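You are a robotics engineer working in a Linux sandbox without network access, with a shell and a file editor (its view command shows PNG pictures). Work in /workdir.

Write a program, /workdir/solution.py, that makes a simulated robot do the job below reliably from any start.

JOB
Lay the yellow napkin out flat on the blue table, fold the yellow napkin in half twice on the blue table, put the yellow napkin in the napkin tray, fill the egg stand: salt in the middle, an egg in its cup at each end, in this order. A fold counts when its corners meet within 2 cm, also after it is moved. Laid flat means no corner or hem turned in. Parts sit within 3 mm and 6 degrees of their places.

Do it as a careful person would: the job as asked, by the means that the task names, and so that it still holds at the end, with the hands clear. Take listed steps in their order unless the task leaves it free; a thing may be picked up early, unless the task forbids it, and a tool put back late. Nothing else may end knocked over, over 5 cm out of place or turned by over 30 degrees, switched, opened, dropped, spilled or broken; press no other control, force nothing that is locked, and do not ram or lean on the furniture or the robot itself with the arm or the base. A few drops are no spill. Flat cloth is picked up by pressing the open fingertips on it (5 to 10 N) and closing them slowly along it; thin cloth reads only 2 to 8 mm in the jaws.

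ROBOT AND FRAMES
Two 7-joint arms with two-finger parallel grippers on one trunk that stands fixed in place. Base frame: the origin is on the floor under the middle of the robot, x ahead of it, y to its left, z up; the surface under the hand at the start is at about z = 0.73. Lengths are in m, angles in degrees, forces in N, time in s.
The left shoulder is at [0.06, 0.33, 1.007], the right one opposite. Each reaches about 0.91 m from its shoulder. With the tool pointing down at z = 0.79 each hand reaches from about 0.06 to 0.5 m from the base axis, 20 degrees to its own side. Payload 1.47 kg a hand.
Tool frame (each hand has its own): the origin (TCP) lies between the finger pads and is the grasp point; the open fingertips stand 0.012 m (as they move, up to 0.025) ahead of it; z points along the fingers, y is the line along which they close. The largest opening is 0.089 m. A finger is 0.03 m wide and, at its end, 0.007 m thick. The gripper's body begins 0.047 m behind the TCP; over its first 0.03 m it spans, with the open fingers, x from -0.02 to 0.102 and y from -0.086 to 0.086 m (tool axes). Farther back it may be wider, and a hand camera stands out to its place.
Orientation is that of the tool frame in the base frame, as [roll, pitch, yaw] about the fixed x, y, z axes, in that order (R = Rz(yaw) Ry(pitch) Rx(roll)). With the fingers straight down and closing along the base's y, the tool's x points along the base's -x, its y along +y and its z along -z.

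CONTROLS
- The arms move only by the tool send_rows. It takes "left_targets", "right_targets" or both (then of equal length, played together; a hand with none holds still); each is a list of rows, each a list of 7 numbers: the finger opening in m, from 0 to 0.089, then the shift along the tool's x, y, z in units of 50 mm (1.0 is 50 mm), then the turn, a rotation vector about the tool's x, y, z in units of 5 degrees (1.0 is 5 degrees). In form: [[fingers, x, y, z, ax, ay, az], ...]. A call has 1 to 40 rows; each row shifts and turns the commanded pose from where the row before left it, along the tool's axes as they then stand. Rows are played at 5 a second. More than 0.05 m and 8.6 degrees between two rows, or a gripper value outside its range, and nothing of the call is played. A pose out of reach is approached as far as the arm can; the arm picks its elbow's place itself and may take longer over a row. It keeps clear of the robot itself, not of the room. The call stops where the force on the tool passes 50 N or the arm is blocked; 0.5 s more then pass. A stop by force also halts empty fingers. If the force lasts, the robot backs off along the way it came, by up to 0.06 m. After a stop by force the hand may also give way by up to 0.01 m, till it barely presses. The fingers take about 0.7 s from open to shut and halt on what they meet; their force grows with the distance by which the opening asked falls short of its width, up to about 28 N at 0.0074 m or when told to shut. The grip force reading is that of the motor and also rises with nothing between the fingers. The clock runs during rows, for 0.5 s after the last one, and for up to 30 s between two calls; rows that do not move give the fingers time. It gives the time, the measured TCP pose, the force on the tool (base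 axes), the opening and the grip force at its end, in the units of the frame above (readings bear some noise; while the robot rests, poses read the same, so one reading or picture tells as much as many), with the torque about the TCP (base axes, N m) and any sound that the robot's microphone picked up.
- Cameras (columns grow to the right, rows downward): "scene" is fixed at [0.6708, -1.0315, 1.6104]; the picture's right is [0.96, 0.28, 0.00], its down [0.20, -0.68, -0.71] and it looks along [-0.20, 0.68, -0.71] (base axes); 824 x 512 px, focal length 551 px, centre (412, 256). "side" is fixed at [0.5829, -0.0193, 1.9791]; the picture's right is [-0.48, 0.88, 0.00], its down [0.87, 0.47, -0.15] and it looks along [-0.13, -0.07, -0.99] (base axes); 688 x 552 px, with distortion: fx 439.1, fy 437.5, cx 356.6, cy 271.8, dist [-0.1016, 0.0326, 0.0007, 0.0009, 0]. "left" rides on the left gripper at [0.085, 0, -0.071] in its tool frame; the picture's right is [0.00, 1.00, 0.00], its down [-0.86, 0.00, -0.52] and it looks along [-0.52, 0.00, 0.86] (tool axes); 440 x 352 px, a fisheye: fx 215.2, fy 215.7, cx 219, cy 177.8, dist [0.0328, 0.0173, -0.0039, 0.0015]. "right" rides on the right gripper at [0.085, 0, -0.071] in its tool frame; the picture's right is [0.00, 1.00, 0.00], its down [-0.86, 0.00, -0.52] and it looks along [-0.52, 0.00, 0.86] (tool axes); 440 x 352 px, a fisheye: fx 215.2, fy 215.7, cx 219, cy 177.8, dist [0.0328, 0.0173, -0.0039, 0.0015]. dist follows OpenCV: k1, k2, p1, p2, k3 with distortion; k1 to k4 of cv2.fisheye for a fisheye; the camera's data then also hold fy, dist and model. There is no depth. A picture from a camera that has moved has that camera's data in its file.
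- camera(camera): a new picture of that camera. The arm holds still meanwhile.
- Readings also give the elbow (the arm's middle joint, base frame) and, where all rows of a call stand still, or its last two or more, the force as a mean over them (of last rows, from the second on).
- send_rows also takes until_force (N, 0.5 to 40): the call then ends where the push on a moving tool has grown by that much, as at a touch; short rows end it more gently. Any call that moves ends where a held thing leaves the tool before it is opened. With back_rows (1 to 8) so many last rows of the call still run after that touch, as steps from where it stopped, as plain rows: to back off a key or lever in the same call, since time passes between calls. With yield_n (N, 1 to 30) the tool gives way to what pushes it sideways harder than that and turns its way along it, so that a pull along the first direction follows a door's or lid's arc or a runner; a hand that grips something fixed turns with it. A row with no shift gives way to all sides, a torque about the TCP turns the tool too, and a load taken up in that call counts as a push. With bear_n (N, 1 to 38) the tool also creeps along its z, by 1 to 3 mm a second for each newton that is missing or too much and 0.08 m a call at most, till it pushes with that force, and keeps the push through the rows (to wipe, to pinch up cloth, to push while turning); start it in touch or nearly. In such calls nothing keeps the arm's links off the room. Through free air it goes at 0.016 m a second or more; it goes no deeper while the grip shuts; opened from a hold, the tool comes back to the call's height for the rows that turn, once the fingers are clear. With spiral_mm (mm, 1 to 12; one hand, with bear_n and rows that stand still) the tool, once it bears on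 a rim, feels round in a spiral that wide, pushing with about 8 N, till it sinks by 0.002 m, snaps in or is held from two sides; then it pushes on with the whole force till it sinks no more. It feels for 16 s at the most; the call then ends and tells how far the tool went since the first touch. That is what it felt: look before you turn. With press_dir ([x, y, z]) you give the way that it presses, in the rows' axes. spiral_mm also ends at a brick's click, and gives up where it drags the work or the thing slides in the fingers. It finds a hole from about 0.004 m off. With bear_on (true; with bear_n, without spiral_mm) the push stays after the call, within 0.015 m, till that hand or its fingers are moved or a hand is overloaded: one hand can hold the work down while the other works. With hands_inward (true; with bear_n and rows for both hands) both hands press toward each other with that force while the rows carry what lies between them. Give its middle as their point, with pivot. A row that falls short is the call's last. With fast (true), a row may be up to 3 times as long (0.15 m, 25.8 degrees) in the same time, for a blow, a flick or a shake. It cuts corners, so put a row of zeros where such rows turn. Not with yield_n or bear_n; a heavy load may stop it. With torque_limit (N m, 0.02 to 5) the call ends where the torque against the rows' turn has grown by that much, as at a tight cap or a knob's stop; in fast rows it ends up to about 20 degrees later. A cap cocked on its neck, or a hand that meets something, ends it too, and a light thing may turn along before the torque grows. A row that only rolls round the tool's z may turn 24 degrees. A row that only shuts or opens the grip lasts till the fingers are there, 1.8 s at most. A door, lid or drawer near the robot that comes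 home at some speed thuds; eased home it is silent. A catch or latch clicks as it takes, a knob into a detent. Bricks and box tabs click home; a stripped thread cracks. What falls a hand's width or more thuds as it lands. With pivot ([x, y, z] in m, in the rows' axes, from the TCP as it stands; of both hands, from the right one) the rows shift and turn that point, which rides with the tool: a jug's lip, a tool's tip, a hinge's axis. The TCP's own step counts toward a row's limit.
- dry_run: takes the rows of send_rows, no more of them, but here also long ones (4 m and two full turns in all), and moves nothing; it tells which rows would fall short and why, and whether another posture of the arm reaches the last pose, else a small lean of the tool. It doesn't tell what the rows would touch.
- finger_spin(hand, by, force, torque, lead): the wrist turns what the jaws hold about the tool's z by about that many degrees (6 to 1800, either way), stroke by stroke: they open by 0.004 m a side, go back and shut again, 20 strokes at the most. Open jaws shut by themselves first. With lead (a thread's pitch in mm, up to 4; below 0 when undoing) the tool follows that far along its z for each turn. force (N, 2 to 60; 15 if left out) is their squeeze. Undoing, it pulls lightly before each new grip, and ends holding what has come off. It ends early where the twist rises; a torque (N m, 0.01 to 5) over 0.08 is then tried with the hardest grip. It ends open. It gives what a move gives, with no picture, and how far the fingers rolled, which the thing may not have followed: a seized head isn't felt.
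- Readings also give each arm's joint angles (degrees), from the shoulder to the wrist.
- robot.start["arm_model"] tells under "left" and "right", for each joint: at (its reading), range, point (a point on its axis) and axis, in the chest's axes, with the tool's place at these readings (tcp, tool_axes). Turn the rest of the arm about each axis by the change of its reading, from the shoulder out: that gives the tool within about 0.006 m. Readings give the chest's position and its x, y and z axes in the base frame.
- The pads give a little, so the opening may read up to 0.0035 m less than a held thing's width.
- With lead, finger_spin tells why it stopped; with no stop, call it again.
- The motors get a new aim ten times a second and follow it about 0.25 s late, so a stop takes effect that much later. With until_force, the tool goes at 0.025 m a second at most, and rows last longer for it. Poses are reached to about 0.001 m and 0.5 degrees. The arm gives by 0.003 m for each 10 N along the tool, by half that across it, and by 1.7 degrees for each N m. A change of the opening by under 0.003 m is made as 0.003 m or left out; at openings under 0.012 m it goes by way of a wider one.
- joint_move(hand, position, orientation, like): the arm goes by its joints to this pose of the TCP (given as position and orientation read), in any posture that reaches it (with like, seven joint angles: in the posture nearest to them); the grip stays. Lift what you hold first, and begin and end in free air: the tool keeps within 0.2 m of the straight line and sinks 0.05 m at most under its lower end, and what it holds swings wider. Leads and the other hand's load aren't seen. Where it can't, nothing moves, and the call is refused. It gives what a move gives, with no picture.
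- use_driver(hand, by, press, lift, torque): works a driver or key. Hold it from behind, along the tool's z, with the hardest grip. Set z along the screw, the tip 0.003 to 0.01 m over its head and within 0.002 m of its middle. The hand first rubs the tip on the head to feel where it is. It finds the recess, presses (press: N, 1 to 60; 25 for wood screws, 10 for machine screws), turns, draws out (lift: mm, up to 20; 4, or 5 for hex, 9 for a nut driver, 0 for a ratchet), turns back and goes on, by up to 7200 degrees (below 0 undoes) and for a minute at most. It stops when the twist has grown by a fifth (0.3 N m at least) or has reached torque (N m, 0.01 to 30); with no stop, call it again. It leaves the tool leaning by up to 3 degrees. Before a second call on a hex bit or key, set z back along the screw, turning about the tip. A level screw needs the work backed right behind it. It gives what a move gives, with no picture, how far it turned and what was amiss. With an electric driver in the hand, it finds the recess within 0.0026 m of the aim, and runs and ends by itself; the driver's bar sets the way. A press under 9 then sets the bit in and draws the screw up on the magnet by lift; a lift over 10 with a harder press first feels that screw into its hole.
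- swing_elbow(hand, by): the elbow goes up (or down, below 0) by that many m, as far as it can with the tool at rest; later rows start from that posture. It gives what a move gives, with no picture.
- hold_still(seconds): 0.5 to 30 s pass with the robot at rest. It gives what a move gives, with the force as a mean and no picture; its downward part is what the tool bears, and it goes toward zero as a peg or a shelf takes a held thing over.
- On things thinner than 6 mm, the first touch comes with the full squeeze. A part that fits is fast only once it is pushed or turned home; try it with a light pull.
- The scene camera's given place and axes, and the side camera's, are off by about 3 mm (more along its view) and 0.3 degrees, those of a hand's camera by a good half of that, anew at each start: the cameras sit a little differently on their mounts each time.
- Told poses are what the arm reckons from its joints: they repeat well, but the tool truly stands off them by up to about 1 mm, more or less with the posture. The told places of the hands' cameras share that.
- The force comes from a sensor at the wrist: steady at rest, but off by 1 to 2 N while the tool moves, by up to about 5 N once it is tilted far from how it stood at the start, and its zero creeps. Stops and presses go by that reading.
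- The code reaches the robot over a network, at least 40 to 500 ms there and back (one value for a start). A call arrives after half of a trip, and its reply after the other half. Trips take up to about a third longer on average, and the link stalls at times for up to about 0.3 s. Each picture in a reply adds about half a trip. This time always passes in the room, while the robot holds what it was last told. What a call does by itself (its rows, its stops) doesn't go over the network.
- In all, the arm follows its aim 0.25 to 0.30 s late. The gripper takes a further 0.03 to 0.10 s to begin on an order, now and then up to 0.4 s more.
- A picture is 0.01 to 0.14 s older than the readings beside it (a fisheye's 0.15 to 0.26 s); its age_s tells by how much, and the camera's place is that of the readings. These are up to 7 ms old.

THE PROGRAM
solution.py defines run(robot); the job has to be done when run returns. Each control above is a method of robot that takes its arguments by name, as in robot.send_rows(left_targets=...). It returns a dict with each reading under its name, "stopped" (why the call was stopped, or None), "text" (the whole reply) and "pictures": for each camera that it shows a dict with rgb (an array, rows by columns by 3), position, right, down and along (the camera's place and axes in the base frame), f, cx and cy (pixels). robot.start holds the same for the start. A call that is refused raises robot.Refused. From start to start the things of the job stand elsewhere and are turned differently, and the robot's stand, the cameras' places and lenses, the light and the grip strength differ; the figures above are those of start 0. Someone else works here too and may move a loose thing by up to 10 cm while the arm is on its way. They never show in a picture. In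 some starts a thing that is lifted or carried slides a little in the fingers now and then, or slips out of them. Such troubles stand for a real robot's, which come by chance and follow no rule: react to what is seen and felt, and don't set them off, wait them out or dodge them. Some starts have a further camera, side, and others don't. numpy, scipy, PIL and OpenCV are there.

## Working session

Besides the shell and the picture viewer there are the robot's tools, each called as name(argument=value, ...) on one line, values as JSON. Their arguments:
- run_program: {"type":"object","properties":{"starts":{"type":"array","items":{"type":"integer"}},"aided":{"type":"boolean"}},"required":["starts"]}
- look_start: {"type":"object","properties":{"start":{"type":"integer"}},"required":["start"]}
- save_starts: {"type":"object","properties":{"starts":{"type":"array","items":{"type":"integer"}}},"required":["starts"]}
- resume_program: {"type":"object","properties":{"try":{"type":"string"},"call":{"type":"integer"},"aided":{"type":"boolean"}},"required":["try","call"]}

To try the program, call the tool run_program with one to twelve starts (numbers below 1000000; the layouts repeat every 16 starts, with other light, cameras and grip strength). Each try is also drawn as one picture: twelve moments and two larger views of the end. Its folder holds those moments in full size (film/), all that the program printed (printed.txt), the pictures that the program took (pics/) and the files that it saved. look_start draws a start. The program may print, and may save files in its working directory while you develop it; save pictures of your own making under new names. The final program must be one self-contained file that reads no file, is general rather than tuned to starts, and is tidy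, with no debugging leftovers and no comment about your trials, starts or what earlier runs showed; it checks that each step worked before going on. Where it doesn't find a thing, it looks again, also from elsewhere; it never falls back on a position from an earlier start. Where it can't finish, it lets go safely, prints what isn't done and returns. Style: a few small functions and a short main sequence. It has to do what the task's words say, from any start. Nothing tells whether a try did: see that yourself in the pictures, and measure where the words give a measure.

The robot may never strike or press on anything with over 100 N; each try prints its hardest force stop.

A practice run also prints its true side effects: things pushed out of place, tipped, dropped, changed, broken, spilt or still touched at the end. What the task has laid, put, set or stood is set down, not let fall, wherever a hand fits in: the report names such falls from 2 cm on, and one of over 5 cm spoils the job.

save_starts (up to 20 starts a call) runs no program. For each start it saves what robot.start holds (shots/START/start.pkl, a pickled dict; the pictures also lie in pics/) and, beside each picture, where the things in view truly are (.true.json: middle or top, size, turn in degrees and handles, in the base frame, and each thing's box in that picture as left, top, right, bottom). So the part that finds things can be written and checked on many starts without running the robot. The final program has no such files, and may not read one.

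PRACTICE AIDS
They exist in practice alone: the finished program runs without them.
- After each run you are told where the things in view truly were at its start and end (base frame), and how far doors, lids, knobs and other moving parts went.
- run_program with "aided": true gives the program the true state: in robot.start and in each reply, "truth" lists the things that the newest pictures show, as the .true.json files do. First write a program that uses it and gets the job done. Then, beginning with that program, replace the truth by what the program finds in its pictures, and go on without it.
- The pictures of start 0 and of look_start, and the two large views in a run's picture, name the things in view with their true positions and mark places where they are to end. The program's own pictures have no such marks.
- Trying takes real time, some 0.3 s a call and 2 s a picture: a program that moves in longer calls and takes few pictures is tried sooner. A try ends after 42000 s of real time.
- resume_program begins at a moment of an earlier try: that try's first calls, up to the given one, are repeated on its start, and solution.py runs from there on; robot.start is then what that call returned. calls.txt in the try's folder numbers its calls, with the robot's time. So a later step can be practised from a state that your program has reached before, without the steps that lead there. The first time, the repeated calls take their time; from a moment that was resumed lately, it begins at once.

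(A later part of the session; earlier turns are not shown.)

```bash
cd /workdir && ls && wc -l src/* && python3 dev/folds.py runs/038_start53 && grep -n -i "pressed\|stop" runs/038_start53/log.txt | head -40; ls runs/038_start53
```

```text
bak
build.sh
dev
exp
mont.py
pics
plot_layouts.py
runs
shots
solution.py
src
start0
v
x.sh
   51 src/a_head.py
  133 src/b_arms.py
   98 src/c_vision.py
  216 src/d_things.py
  366 src/e_place.py
  179 src/f_napkin.py
  257 src/g_cloth.py
  185 src/h_fold.py
  114 src/y_debug.py
   39 src/z_main.py
 1638 total
== runs/038_start53
234.4 FLAT
239.1 STOP stopped in row 5 (right hand): the force on the tool passed its limit at 50 N (the readings are from after the stop)
239.1 dab 333 (316,-192,5) (321,-189,1) (317,141,3) (307,133,10)
241.7 dab 334 (319,-193,4) (326,-190,1) (317,141,3) (310,132,12)
244.5 dab 335 (321,-194,4) (330,-191,1) (317,141,3) (310,131,12)
247.3 dab 336 (325,-195,4) (338,-194,1) (317,141,3) (311,131,12)
250.0 dab 336 (326,-195,4) (339,-194,1) (317,141,3) (311,131,12)
252.2 pressed 336 (325,-195,4) (339,-194,1) (316,141,3) (311,130,12)
254.1 view 2 0.516 [0.341, 0.167, 0.329, 0.169] [1, 6, 1, 2]
254.1 HALF
254.1 SLIDE -85 [92, -19]
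267.2 slid 333 (311,10,4) (312,-1,1) (640,57,1) (632,59,12)
269.8 view 3 0.509 [0.167, 0.33, 0.166, 0.339] [6, 1, 2, 1]
272.2 corners [309, 7] [338, -151] expected [[305, 17], [337, -147]]
272.2 FOLD inset 0.009 out 0.040 lane [0.274, -0.042] 0 span 0.143
272.2 before 333 (311,10,4) (312,-1,1) (640,57,1) (632,59,12)
280.0 pinch [5.9, 2.7] [2.0, 2.7]
283.4 hung 338 (234,40,321) (233,5,300) (207,0,-14) (234,37,7)
288.6 corners [328, 26] [323, -144] expected [[309, 39], [309, -123]]
288.6 look 122 (390,39,94) (390,4,73) (313,-4,9) (336,32,1)
288.6 aim [357, -56] -1.524 32
291.0 tips [[359, 17, 748], [355, -127, 749]] [2, 3]
291.0 laid 67 (359,26,45) (358,-9,24) (313,-4,6) (335,32,1)
294.5 released 44 (310,23,8) (331,-11,3) (313,-3,1) (333,33,1)
296.4 view 8 0.269 [0.182, 0.158, 0.178, 0.172] [11, 3, 13, 1]
296.4 QUARTER True
301.4 dab 45 (312,23,7) (333,-12,3) (315,-4,1) (336,33,1)
304.1 dab 44 (314,24,7) (335,-11,3) (317,-3,1) (338,33,1)
306.9 dab 44 (316,23,7) (337,-11,3) (319,-3,1) (340,33,1)
310.7 pressed 44 (316,23,7) (337,-11,3) (318,-3,1) (339,33,1)
312.9 view 9 0.269 [0.183, 0.16, 0.177, 0.17] [10, 4, 11, 0]
312.9 IN
5: 239.1 STOP stopped in row 5 (right hand): the force on the tool passed its limit at 50 N (the readings are from after the stop)
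6: 239.1 pressed [[-0.1, -0.5, 0.5], [0.0, -0.3, 0.9]]
8: 241.7 pressed [[0.3, 0.1, 4.7], [-0.6, 0.0, 5.5]]
10: 244.5 pressed [[0.1, -0.3, 3.9], [-0.8, 0.3, 6.7]]
12: 247.3 pressed [[0.0, -1.0, 4.1], [0.4, 0.5, 3.9]]
14: 250.0 pressed [[-0.2, -0.5, 3.9], [-1.0, 0.0, 6.2]]
16: 252.2 TRUTH pressed apart 336 own=[[0.325, -0.195, 0.734], [0.339, -0.194, 0.731], [0.316, 0.141, 0.733], [0.311, 0.13, 0.742]] top=0.742 open=0.5
41: 301.4 pressed [[-0.5, -0.1, 6.5], [0.2, 0.9, 6.8]]
43: 304.1 pressed [[-0.6, 0.6, 7.7], [-0.5, 0.1, 6.5]]
45: 306.9 pressed [[-1.4, 0.7, 7.5], [1.1, -0.3, 1.7]]
47: 310.7 TRUTH pressed apart 44 own=[[0.316, 0.023, 0.737], [0.337, -0.011, 0.733], [0.318, -0.003, 0.731], [0.339, 0.033, 0.731]] top=0.758 open=0.27
calls.txt
film
film.png
log.txt
nap_01.png
nap_02.png
nap_03.png
nap_08.png
nap_09.png
peek_04_lift.png
peek_07_open.png
pics
printed.txt
shot_05_lookleft.png
shot_06_lookright.png
solution.py
```

```bash
cd /workdir && cat src/a_head.py src/b_arms.py src/c_vision.py src/d_things.py
```

```text
"""Lays out, folds and stows the napkin, then fills the egg stand."""
import collections
import contextlib
import itertools

import cv2
import numpy as np
from scipy import ndimage, optimize, spatial
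from scipy.spatial.transform import Rotation

HANDS = ('left', 'right')
SIDE = {'left': 1, 'right': -1}
TABLE = 0.73
OPEN = 0.089
TIPS = 0.026            # from the TCP to the tips of nearly shut fingers
CLOTH = 0.33            # the napkin's side
UP = np.array([0.0, 0.0, 1.0])


class Failed(Exception):
    """A step that cannot be finished."""


def unit(v):
    return np.asarray(v, float) / max(np.linalg.norm(v), 1e-9)


def heading(degrees):
    return np.array([np.cos(np.radians(degrees)), np.sin(np.radians(degrees))])


def bearing(v):
    return np.degrees(np.arctan2(v[1], v[0]))


def wrapped(degrees):
    return (degrees + 180) % 360 - 180


def at(xy, z):
    return np.array([xy[0], xy[1], z])


def best(choices):
    """The (merit, choice) pair with the most merit."""
    return max(choices, key=lambda pair: pair[0])


def turn(axis, degrees):
    return Rotation.from_rotvec(unit(axis) * np.radians(degrees)).as_matrix()


# ---------------------------------------------------------------- arms

def down(yaw):
    """Fingers down; at yaw 0 they close along y and the camera is on the robot's side."""
    return turn(UP, yaw) @ np.diag([-1.0, 1.0, -1.0])


def from_shoulder(hand, p):
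    return np.asarray(p) - [0.06, 0.33 * SIDE[hand], 1.007]


def in_reach(hand, p, axes):
    pointing = axes[..., 2]
    v = from_shoulder(hand, p) - 0.247 * pointing
    return np.hypot((v * pointing).sum(-1), np.linalg.norm(np.cross(v, pointing), axis=-1) - 0.076) < 0.622


def reaching(hand, p, yaw, lean=np.eye(3)):
    """Fingers down, or with this lean, and leaning outward no more than the reach demands."""
    v = from_shoulder(hand, p)
    choices = Rotation.from_rotvec(np.outer(np.radians(range(0, 80, 2)), unit([v[1], -v[0], 0]))).as_matrix() @ lean @ down(yaw)
    return choices[np.argmax(np.r_[in_reach(hand, p, choices)[:-1], True])]


def wrist_allows(hand, xy, yaw):
    """Whether the wrist's last joint keeps off its ends with the hand at this place and yaw."""
    return abs(SIDE[hand] * (yaw - bearing(from_shoulder(hand, at(xy, 0)))) - 180) < 173


def pack(hand, p, axes, opening):
    """A pose as numbers to interpolate: position, lean (a rotation vector), the wrist's yaw, opening."""
    axis = np.cross(-UP, axes[:, 2])
    lean = unit(axis) * np.arctan2(np.linalg.norm(axis), -axes[2, 2])
    yaw = bearing(-(Rotation.from_rotvec(-lean).as_matrix() @ axes)[:, 0])
    return np.r_[p, lean, np.radians(SIDE[hand] * ((SIDE[hand] * yaw + 20) % 360 - 20)), opening]


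def unpack(v):
    return v[:3], Rotation.from_rotvec(v[3:6]).as_matrix() @ down(np.degrees(v[6])), v[7]


def hand_points(p, axes, opening):
    """Points on the fingers, body and camera of a hand in this pose."""
    fingers = [(x, side * (opening / 2 + out), z) for x in (-0.015, 0, 0.015) for side in (-1, 1)
               for out, z in ((0.007, TIPS), (0.015, 0), (0.03, -0.025), (0.042, -0.047))]
    body = [(x, y, -0.085) for x in (-0.035, 0, 0.035) for y in np.linspace(-0.06, 0.06, 5)]
    camera = [(x, y, z) for x, z in ((0.07, -0.06), (0.102, -0.047), (0.11, -0.085)) for y in (-0.025, 0, 0.025)]
    return p + np.array(fingers + body + camera) @ axes.T


class Arms:
    """Moves the hands along straight lines in the base frame and keeps the last readings."""

    def __init__(self, robot):
        self.robot = robot
        self.state = dict(robot.start)
        self.grip = {h: min(OPEN, self.state[h + '_width']) for h in HANDS}
        self.lens_offset = {h: np.zeros(3) for h in HANDS}
        self.hue = {}

    def position(self, hand):
        return np.array(self.state[hand + '_position'], float)

    def axes(self, hand):
        return Rotation.from_euler('xyz', self.state[hand + '_orientation'], degrees=True).as_matrix()

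    def width(self, hand):
        return self.state[hand + '_width']

    def picture(self, hand):
        self.state.update(self.robot.camera(camera=hand))
        pic = self.state['pictures'][hand]
        return dict(pic, position=pic['position'] + self.axes(hand) @ self.lens_offset[hand],
                    hue=self.hue.setdefault(hand, table_hue(pic)))

    def rows(self, legs, step, swing):
        now = {h: (self.position(h), self.axes(h), self.grip[h]) for h in HANDS if any(h in leg for leg in legs)}
        rows = {h: [] for h in now}
        for leg in legs:
            goal = {h: tuple(old if new is None else new for old, new in
                             itertools.zip_longest(now[h], leg.get(h, ()))) for h in now}
            ends = {h: (pack(h, *now[h]), pack(h, *goal[h])) for h in now}
            count = max([leg.get('rows', 1)] + [int(np.ceil(max(
                np.linalg.norm((b - a)[:3]) / leg.get('step', step),
                np.degrees(np.hypot(np.linalg.norm((b - a)[3:6]) * 1.3, (b - a)[6] * 1.05)) / swing))) for a, b in ends.values()])
            for h, (a, b) in ends.items():
                for p, axes, opening in map(unpack, np.linspace(a, b, count + 1)[1:]):
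                    last_p, last_axes, _ = now[h]
                    twist = Rotation.from_matrix(last_axes.T @ axes).as_rotvec(degrees=True)
                    rows[h].append(np.r_[np.clip(opening, 0, OPEN), last_axes.T @ (p - last_p) / 0.05, twist / 5].tolist())
                    now[h] = (p, axes, opening)
        return rows, {h: pose[0] for h, pose in now.items()}

    def move(self, *legs, step=0.048, **options):
        """Each leg maps hands to (position, axes, opening); None keeps a value. Returns what cut the move short."""
        rows, goals = self.rows(legs, step, 22 if options.get('fast') else 8)
        for i in range(0, len(next(iter(rows.values()))), 40):
            part = {h: r[i:i + 40] for h, r in rows.items()}
            self.state.update(self.robot.send_rows(**{h + '_targets': r for h, r in part.items()}, **options))
            if self.state['stopped']:
                log('STOP', self.state['stopped'])
                return self.state['stopped']
            self.grip.update({h: r[-1][0] for h, r in part.items()})
        if any(np.linalg.norm(self.position(h) - goal) > 0.015 for h, goal in goals.items()):
            log('SHORT', {h: np.round(self.position(h) - goal, 3).tolist() for h, goal in goals.items()}, repr([l for l in self.state['text'].split('\n') if 'short' in l]))
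            return 'out of reach'

    def travel(self, *legs):
        """A quick move through free air that comes to rest after each leg."""
        return self.move(*(part for leg in legs for part in (leg, {})), {}, step=0.09, fast=True)

    def can(self, *legs):
        rows, _ = self.rows(legs, 0.09, 22)
        text = self.robot.dry_run(**{h + '_targets': r[:40] for h, r in rows.items()})['text']
        if 'fall short' in text:
            log('CANNOT', text)
        return 'fall short' not in text

    def settle(self, poses):
        """Takes empty hands to these poses high over the table, by the joints if an arm has wound itself up."""
        self.travel(poses)
        for hand in [*poses] * 2:
            p, axes, _ = poses[hand]
            inward = -SIDE[hand] * bearing(from_shoulder(hand, p))
            like = [inward, 0, 0, 110, 0, 70, inward - 180 + SIDE[hand] * np.degrees(pack(hand, p, axes, 0)[6])]
            strain = np.abs(np.subtract(self.state[hand + '_joint angles'], like))[[0, 2, 3, 6]].max()
            if strain > 85 or np.linalg.norm(self.position(hand) - p) > 0.015:
                log('WOUND', hand, np.round(self.state[hand + '_joint angles']), np.round(like), self.position(hand) - p)
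                with contextlib.suppress(self.robot.Refused):
                    angles = Rotation.from_matrix(axes).as_euler('xyz', degrees=True)
                    self.state.update(self.robot.joint_move(hand=hand, position=list(p), orientation=list(angles), like=like))
                    log('UNWOUND', hand, np.round(self.state[hand + '_joint angles']))

# ---------------------------------------------------------------- pictures

def project(pic, points):
    """Pixel (column, row) of base-frame points in a hand camera's fisheye picture."""
    v = np.asarray(points, float) - pic['position']
    x, y, z = v @ pic['right'], v @ pic['down'], v @ pic['along']
    r = np.maximum(np.hypot(x, y), 1e-9)
    angle = np.arctan2(r, z)
    scale = angle * np.polyval([*pic['dist'][::-1], 1], angle ** 2) / r
    return np.stack([pic['cx'] + pic['f'] * scale * x, pic['cy'] + pic['fy'] * scale * y], -1) - 0.5


def log_colours(pic):
    r, g, b = np.log(cv2.GaussianBlur(pic['rgb'].astype(np.float32), (0, 0), 0.6) + 4).transpose(2, 0, 1)
    return np.dstack([r - g, g - b, g])


def table_hue(pic):
    """Redness and yellowness of the table, the bluest wide surface in a picture from well above it."""
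    upper = log_colours(pic)[:210, 60:380].reshape(-1, 3)
    upper = upper[upper[:, 2] > np.log(55), :2]
    return np.median(upper[upper.sum(1) < np.percentile(upper.sum(1), 10) + 0.15], 0)


def tints(pic):
    """Per pixel, against the table's blue: redness, yellowness and brightness (log ratios)."""
    colours = log_colours(pic)
    upper = colours[:210, 60:380].reshape(-1, 3)
    off = np.abs(upper[:, :2] - pic['hue']).sum(1) + (upper[:, 2] < np.log(55))
    return colours - np.r_[pic['hue'], np.median(upper[off <= max(0.08, np.percentile(off, 3)), 2])].astype(np.float32)


class Overhead:
    """A picture laid onto a level plane: rows run along x, columns along y."""

    def __init__(self, pic, centre, half, z=TABLE, cell=0.001):
        self.cell, self.origin, self.z, self.lens = cell, np.asarray(centre[:2]) - half, z, pic['position']
        self.pic = pic  # debug
        count = np.round(2 * np.broadcast_to(half, 2) / cell).astype(int)
        self.xy = self.origin + cell * np.moveaxis(np.indices(count), 0, -1)
        self.uv = project(pic, np.dstack([self.xy, np.full(count, z)])).astype(np.float32)
        self.red, self.yellow, self.light = cv2.remap(tints(pic), self.uv, None, cv2.INTER_LINEAR,
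                                                      borderValue=(0, 0, -9)).transpose(2, 0, 1)

    def sample(self, image, xy):
        return ndimage.map_coordinates(image, np.moveaxis((xy - self.origin) / self.cell, -1, 0), order=1)

    def silhouette(self, points):
        """The polygon, counterclockwise, that a convex body covers in this view."""
        rays = points - self.lens
        flat = (self.lens + rays * (self.z - self.lens[2]) / rays[:, 2:])[:, :2]
        return flat[cv2.convexHull(flat.astype(np.float32), returnPoints=False)[:, 0]]

    def covered(self, polygon, margin=0.0):
        mask = np.zeros(self.red.shape, np.uint8)
        cv2.fillPoly(mask, [np.round((polygon - self.origin) / self.cell).astype(np.int32)[:, ::-1]], 1)
        return morph(mask, cv2.MORPH_DILATE, round(margin / self.cell))


def disc(radius):
    return cv2.getStructuringElement(cv2.MORPH_ELLIPSE, (2 * radius + 1,) * 2)


def morph(mask, operation, radius):
    return cv2.morphologyEx(mask.astype(np.uint8), operation, disc(radius)) > 0


def napkin_mask(view):
    yellow = morph((view.yellow > 0.42) & (view.yellow > 1.6 * view.red) & (view.light > -1.2), cv2.MORPH_OPEN, 2)
    wood = morph((view.red > 0.33) & (view.yellow < 1.35 * view.red), cv2.MORPH_OPEN, 4)
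    pale = (view.red + view.yellow > 0.25) & (view.light > -0.7) & ~morph(wood, cv2.MORPH_DILATE, 3)
    rim = view.red + view.yellow > 0.45 * cv2.dilate(view.red + view.yellow, disc(3))
    mask = morph(yellow | (pale & rim & morph(yellow, cv2.MORPH_DILATE, 16)), cv2.MORPH_CLOSE, 2)
    labels, count = ndimage.label(morph(mask, cv2.MORPH_OPEN, 1))
    if count == 0:
        return mask
    return ndimage.binary_fill_holes(labels == 1 + np.argmax(ndimage.sum(yellow, labels, range(1, count + 1))))


def trace(view, mask):
    """The mask's outline in the base frame, counterclockwise, a point every millimetre."""
    ring = max(cv2.findContours(mask.astype(np.uint8), cv2.RETR_EXTERNAL, cv2.CHAIN_APPROX_NONE)[0], key=len)
    ring = ndimage.gaussian_filter1d(view.origin + view.cell * ring[:, 0, ::-1], 1.2, axis=0, mode='wrap')
    ring = ring if cv2.contourArea(ring.astype(np.float32), True) > 0 else ring[::-1]
    return resample(ring)


def resample(polygon, count=None):
    """Evenly spaced points round a polygon: so many, or one every millimetre."""
    closed = np.r_[polygon, polygon[:1]]
    way = np.r_[0, np.cumsum(np.linalg.norm(np.diff(closed, axis=0), axis=1))]
    stops = np.linspace(0, way[-1], count or max(3, round(way[-1] / 0.001)), endpoint=False)
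    return np.stack([np.interp(stops, way, closed[:, k]) for k in (0, 1)], 1)


def cross(a, b):
    return a[..., 0] * b[..., 1] - a[..., 1] * b[..., 0]

# ---------------------------------------------------------------- finding the rigid things

BLOCKS = {'tray': (0.245, 0.245, 0.028), 'stand': (0.192, 0.068, 0.02), 'holder': (0.128, 0.056, 0.02)}
PROFILES = {                                              # (radius, height) from the foot up
    'cup': [(0.018, 0), (0.018, 0.008), (0.009, 0.014), (0.009, 0.019), (0.019, 0.026), (0.0235, 0.035), (0.025, 0.047)],
    'salt': [(0.014, 0), (0.0155, 0.002), (0.0155, 0.048), (0.011, 0.052), (0.011, 0.061)],
    'egg': [(0.021 * np.sin(t) * (1 + 0.1 * np.cos(t)), 0.028 * (1 - np.cos(t))) for t in np.linspace(0, np.pi, 21)]}
RADIUS = {'cup': 0.025, 'egg': 0.021, 'salt': 0.0155}
WIDEST = {'cup': 0.047, 'egg': 0.028, 'salt': 0.049}      # height of the outline that is seen from above
WAIST = {'cup': 0.045, 'egg': 0.025, 'salt': 0.038}       # where the pads take a thing
LYING_TILT = {'cup': 80, 'egg': 92, 'salt': 90}
SEATS = {('holder', 'egg'): TABLE + 0.004, ('stand', 'salt'): TABLE + 0.0105,
         ('stand', 'cup'): TABLE + 0.0105, ('stand', 'egg'): TABLE + 0.035}
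CIRCLE = np.array([heading(a) for a in range(0, 360, 4)])


def box(centre, size, yaw):
    a, b = heading(yaw) * size[0] / 2, heading(yaw + 90) * size[1] / 2
    return np.asarray(centre[:2]) + np.array([a + b, b - a, -a - b, a - b])


BODIES = {**{kind: np.array([at(r * way, z) for r, z in rings for way in CIRCLE[::3]]) for kind, rings in PROFILES.items()},
          **{kind: np.array([at(p, z) for p in box((0, 0), size, 0) for z in (0, size[2])]) for kind, size in BLOCKS.items()}}


def height(kind):
    return BODIES[kind][:, 2].max()


class Thing:
    """A thing's kind and the place of its waist. A lying thing's yaw is the way in which its top lies."""

    def __init__(self, kind, xy, yaw=0.0, foot=TABLE, lying=False):
        self.kind, self.xy, self.yaw, self.foot, self.lying = kind, np.array(xy, float), yaw, foot, lying

    def axes(self):
        return turn(UP, self.yaw) @ turn((0, 1, 0), LYING_TILT[self.kind] if self.lying else 0)

    def waist(self):
        return at(self.xy, self.foot + (RADIUS[self.kind] if self.lying else WAIST.get(self.kind, 0)))

    def body(self):
        return (BODIES[self.kind] - UP * WAIST.get(self.kind, 0)) @ self.axes().T + self.waist()

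    def top(self):
        return self.foot + (2 * RADIUS[self.kind] if self.lying else height(self.kind))

    def gap(self, points):
        """Distance of points on the table from this thing."""
        if self.kind in BLOCKS:
            return gap(box(self.xy, BLOCKS[self.kind], self.yaw), points)
        if self.lying:
            middle = self.xy + heading(self.yaw) * (height(self.kind) / 2 - WAIST[self.kind])
            return gap(box(middle, (height(self.kind), 2 * RADIUS[self.kind]), self.yaw), points)
        return np.linalg.norm(points - self.xy, axis=-1) - RADIUS[self.kind]


def gap(polygon, points):
    """Distance of points from a convex counterclockwise polygon; below 0 inside it."""
    edges = np.roll(polygon, -1, 0) - polygon
    offsets = np.asarray(points)[..., None, :] - polygon
    share = np.clip((offsets * edges).sum(-1) / (edges ** 2).sum(-1), 0, 1)
    distance = np.linalg.norm(offsets - share[..., None] * edges, axis=-1).min(-1)
    return np.where((cross(edges, offsets) > 0).all(-1), -distance, distance)


def ramp(value, low, high):
    return np.clip((value - low) / (high - low), 0, 1)


def likeness(view, kind):
    """How much each place in the view has this kind's colour, from 0 to 1."""
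    red, yellow, light = view.red, view.yellow, view.light
    brown = ramp(red, 0.1, 0.35) * ramp(yellow - 1.35 * red, 0.25, 0.05)
    pale = ramp(light, -0.55, -0.25) * ramp(red, 0.38, 0.28) * ramp(yellow, 0.45, 0.33)

    def with_gloss(blue):
        shine = cv2.morphologyEx(light, cv2.MORPH_TOPHAT, disc(5))
        return np.maximum(blue, ramp(shine, 0.15, 0.35) * ramp(red, 0.3, 0.2) * cv2.dilate(blue, disc(7)))
    return {'tray': lambda: brown * ramp(light, -1.6, -1.1) * ramp(yellow - red, -0.15, 0),
            'stand': lambda: brown * ramp(light, -0.1, -0.45),
            'egg': lambda: ramp(red, 0.2, 0.36) * ramp(yellow - red, 0.22, 0.1) * ramp(light, -0.65, -0.35),
            'holder': lambda: ramp(yellow, 0.04, 0.17) * ramp(light, -1.1, -0.8) * ramp(yellow - red, 0.25, 0.15),
            'salt': lambda: pale * ramp(red + yellow, 0.05, 0.2),
            'cup': lambda: with_gloss(ramp(-yellow, 0.03, 0.2) * ramp(light, -2.2, -1.7) * ramp(light, 0.1, -0.2))}[kind]()


def spot(view, colour, kind, allowed):
    """How well a patch of this colour has the kind's size and shape at best, and the thing at that place in the view."""
    shrink = lambda image: cv2.resize(image.astype(np.float32), None, fx=0.25, fy=0.25, interpolation=cv2.INTER_AREA)
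    xy, colour, allowed = shrink(view.xy), shrink(colour), shrink(allowed) > 0.5
    half = int(max(BLOCKS.get(kind, [0.05])) * 0.71 / (4 * view.cell)) + 4
    offsets = 4 * view.cell * (np.moveaxis(np.indices((2 * half + 1,) * 2), 0, -1) - half)
    choices = []
    for yaw in range(0, {'tray': 90, 'stand': 180, 'holder': 180}.get(kind, 1), 5):
        distance = Thing(kind, (0, 0), yaw).gap(offsets)
        inside, around = distance < 0, (distance > 0.006) & (distance < 0.016)
        score = allowed * cv2.filter2D(colour, -1, inside / inside.sum() - 0.6 * around / around.sum(), borderType=cv2.BORDER_CONSTANT)
        choices.append((score.max(), Thing(kind, xy.reshape(-1, 2)[score.argmax()], yaw)))
    return best(choices)


def climb(merit, start, steps):
    """The highest merit near these values, and the values that give it."""
    count = len(start)
    result = optimize.minimize(lambda v: -merit(start + v * steps), np.zeros(count), method='Nelder-Mead', options=dict(
        initial_simplex=np.r_[np.zeros((1, count)), np.eye(count)] - 0.25, xatol=0.03, fatol=1e-3))
    return -result.fun, start + result.x * steps


def normals(ring):
    along = np.roll(ring, -1, 0) - np.roll(ring, 1, 0)
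    return along[:, ::-1] * [1, -1] / np.linalg.norm(along, axis=1, keepdims=True)


def refine(view, colour, thing):
    """The thing shifted and turned till its silhouette lies on the colour's border, with the contrast there."""
    def placed(pose):
        return Thing(thing.kind, pose[:2], pose[2], thing.foot, thing.lying)

    def contrast(pose):
        ring = resample(view.silhouette(placed(pose).body()), 120)
        steps = normals(ring) * depth * np.array([0.3, 0.65, 1])[:, None, None]
        return np.mean(view.sample(colour, ring - steps) - view.sample(colour, ring + steps))
    pose = np.r_[thing.xy, thing.yaw]
    for depth in (0.009, 0.003):
        merit, pose = climb(contrast, pose, depth * np.array([0.5, 0.5, 400]))
    return merit, placed(pose)


def settle(view, colour, rough, others):
    """Turns a place in the view into one on the table, or in a hole of the holder or the stand."""
    def standing_on(foot):
        shift = (view.lens[:2] - rough.xy) * (foot + 0.6 * height(rough.kind) - view.z) / (view.lens[2] - view.z)
        return Thing(rough.kind, rough.xy + shift, rough.yaw, foot)
    seats = [(hole, SEATS[block.kind, rough.kind]) for block in others if (block.kind, rough.kind) in SEATS for hole in holes(block)]
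    foot = next((foot for hole, foot in seats if np.linalg.norm(standing_on(foot).xy - hole) < 0.018), TABLE)
    return refine(view, colour, standing_on(foot))[1]


def holes(block):
    return [block.xy + offset * heading(block.yaw % 180) for offset in {'holder': (-0.037, 0.037), 'stand': (0, -0.064, 0.064)}[block.kind]]


def find(view, kinds, allowed, known=()):
    """Finds these kinds one after the other, each in what the earlier ones leave unexplained."""
    found = list(known)
    napkin = morph(napkin_mask(view), cv2.MORPH_DILATE, 3)
    for kind in kinds:
        colour = likeness(view, kind) * ~napkin
        rest = colour.copy()
        for other in found:
            if (other.kind, kind) not in SEATS and not ({kind, other.kind} == {'egg', 'cup'} and other.foot > TABLE):
                rest[view.covered(view.silhouette(other.body()), 0.003)] = 0
        match, thing = spot(view, rest, kind, allowed)
        if match > (0.2 if kind == 'stand' else 0.3):
            found.append(settle(view, rest if kind == 'salt' else colour, thing, found))
    return found[len(known):]


def colour_planes(view):
    return np.stack([2 * view.red, 2 * view.yellow, view.light])


def fit_outline(view, ring, pose):
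    """Lays a closed outline onto the view's edges; gives how much of it lies on them, and its x, y and yaw."""
    ring, outward = ring @ [1, 1j], normals(ring) @ [1, 1j]
    grid = np.mgrid[-1:1:13j, -1:1:13j, -1:1:7j].reshape(3, -1).T
    for blur, reach, swing in ((0.002, 0.014, 45), (0.001, 0.004, 12), (0.0007, 0.0015, 4)):
        size = blur / view.cell
        slopes = sum(way * size * ndimage.gaussian_filter(colour_planes(view), (0, size, size), order) for way, order in ((1, (0, 1, 0)), (1j, (0, 0, 1))))
        slopes *= ~morph(view.light < -3.5, cv2.MORPH_DILATE, round(3 * size) + 3)
        poses = pose + grid * (reach, reach, swing)
        spin = np.exp(1j * np.radians(poses[:, 2:]))
        cells = np.round(((poses[:, :2] - view.origin) @ [[1], [1j]] + spin * ring) / view.cell)
        across = (slopes[:, cells.real.astype(int), cells.imag.astype(int)] / (spin * outward)).real
        merit = np.tanh(np.linalg.norm(across, axis=0) / 0.14).mean(1)
        pose = poses[merit.argmax()]
    return merit.max(), pose


def fit_circle(pic, xy, z, radius):
    """How clearly a level circle shows near this place, and its centre."""
    view = Overhead(pic, xy, 0.06, z, 0.0005)
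    merit, pose = fit_outline(view, radius * CIRCLE, np.r_[xy, 0])
    rings = (radius + np.arange(-0.004, 0.003, 0.0005))[:, None, None] * CIRCLE
    sharpness = lambda centre: sum((np.diff(view.sample(plane, centre + rings).mean(1)) ** 2).sum() for plane in colour_planes(view))
    return merit, climb(sharpness, pose[:2], 0.0015)[1]


def fit_from_above(pic, rough, floor):
    """The thing fitted closely, standing where it was seen or lying on this floor, with the merit of the fit."""
    kind, lowered = rough.kind, height(rough.kind) / 2 - WAIST[rough.kind]
    merit, centre = fit_circle(pic, rough.xy, rough.foot + WIDEST[kind], RADIUS[kind])
    choices = [(merit + 0.06, Thing(kind, centre, foot=rough.foot))]
    view = Overhead(pic, rough.xy, 0.06, floor + RADIUS[kind] + 0.002, 0.0005)
    side = np.array(PROFILES[kind])[:, ::-1] - (height(kind) / 2, 0)
    for yaw in range(0, 360, 90):
        merit, pose = fit_outline(view, resample(np.r_[side * (1, -1), side[::-1]], 90), np.r_[rough.xy, yaw])
        choices.append((merit, Thing(kind, pose[:2] - lowered * heading(pose[2]), pose[2], floor, lying=True)))
    return best(choices)


def table_edges(pic):
    """The x of the table's front edge and the y of its left edge."""
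    view = Overhead(pic, (0.5, 0.1), np.array([0.35, 0.5]), cell=0.002)
    blue = morph((np.abs(view.red + view.yellow) < 0.16) & (view.light > -0.8), cv2.MORPH_OPEN, 7)
    blue |= morph(napkin_mask(view), cv2.MORPH_DILATE, 1)
    labels, count = ndimage.label(blue)
    if count == 0:
        raise Failed('the blue table is not in view')
    table = labels == np.bincount(labels[blue]).argmax()
    front = np.percentile(table.argmax(0)[table.any(0)], 40)
    left = np.percentile((table.shape[1] - 1 - table[:, ::-1].argmax(1))[table.any(1)], 80)
    return view.origin + view.cell * np.array([front + 3, left])
```

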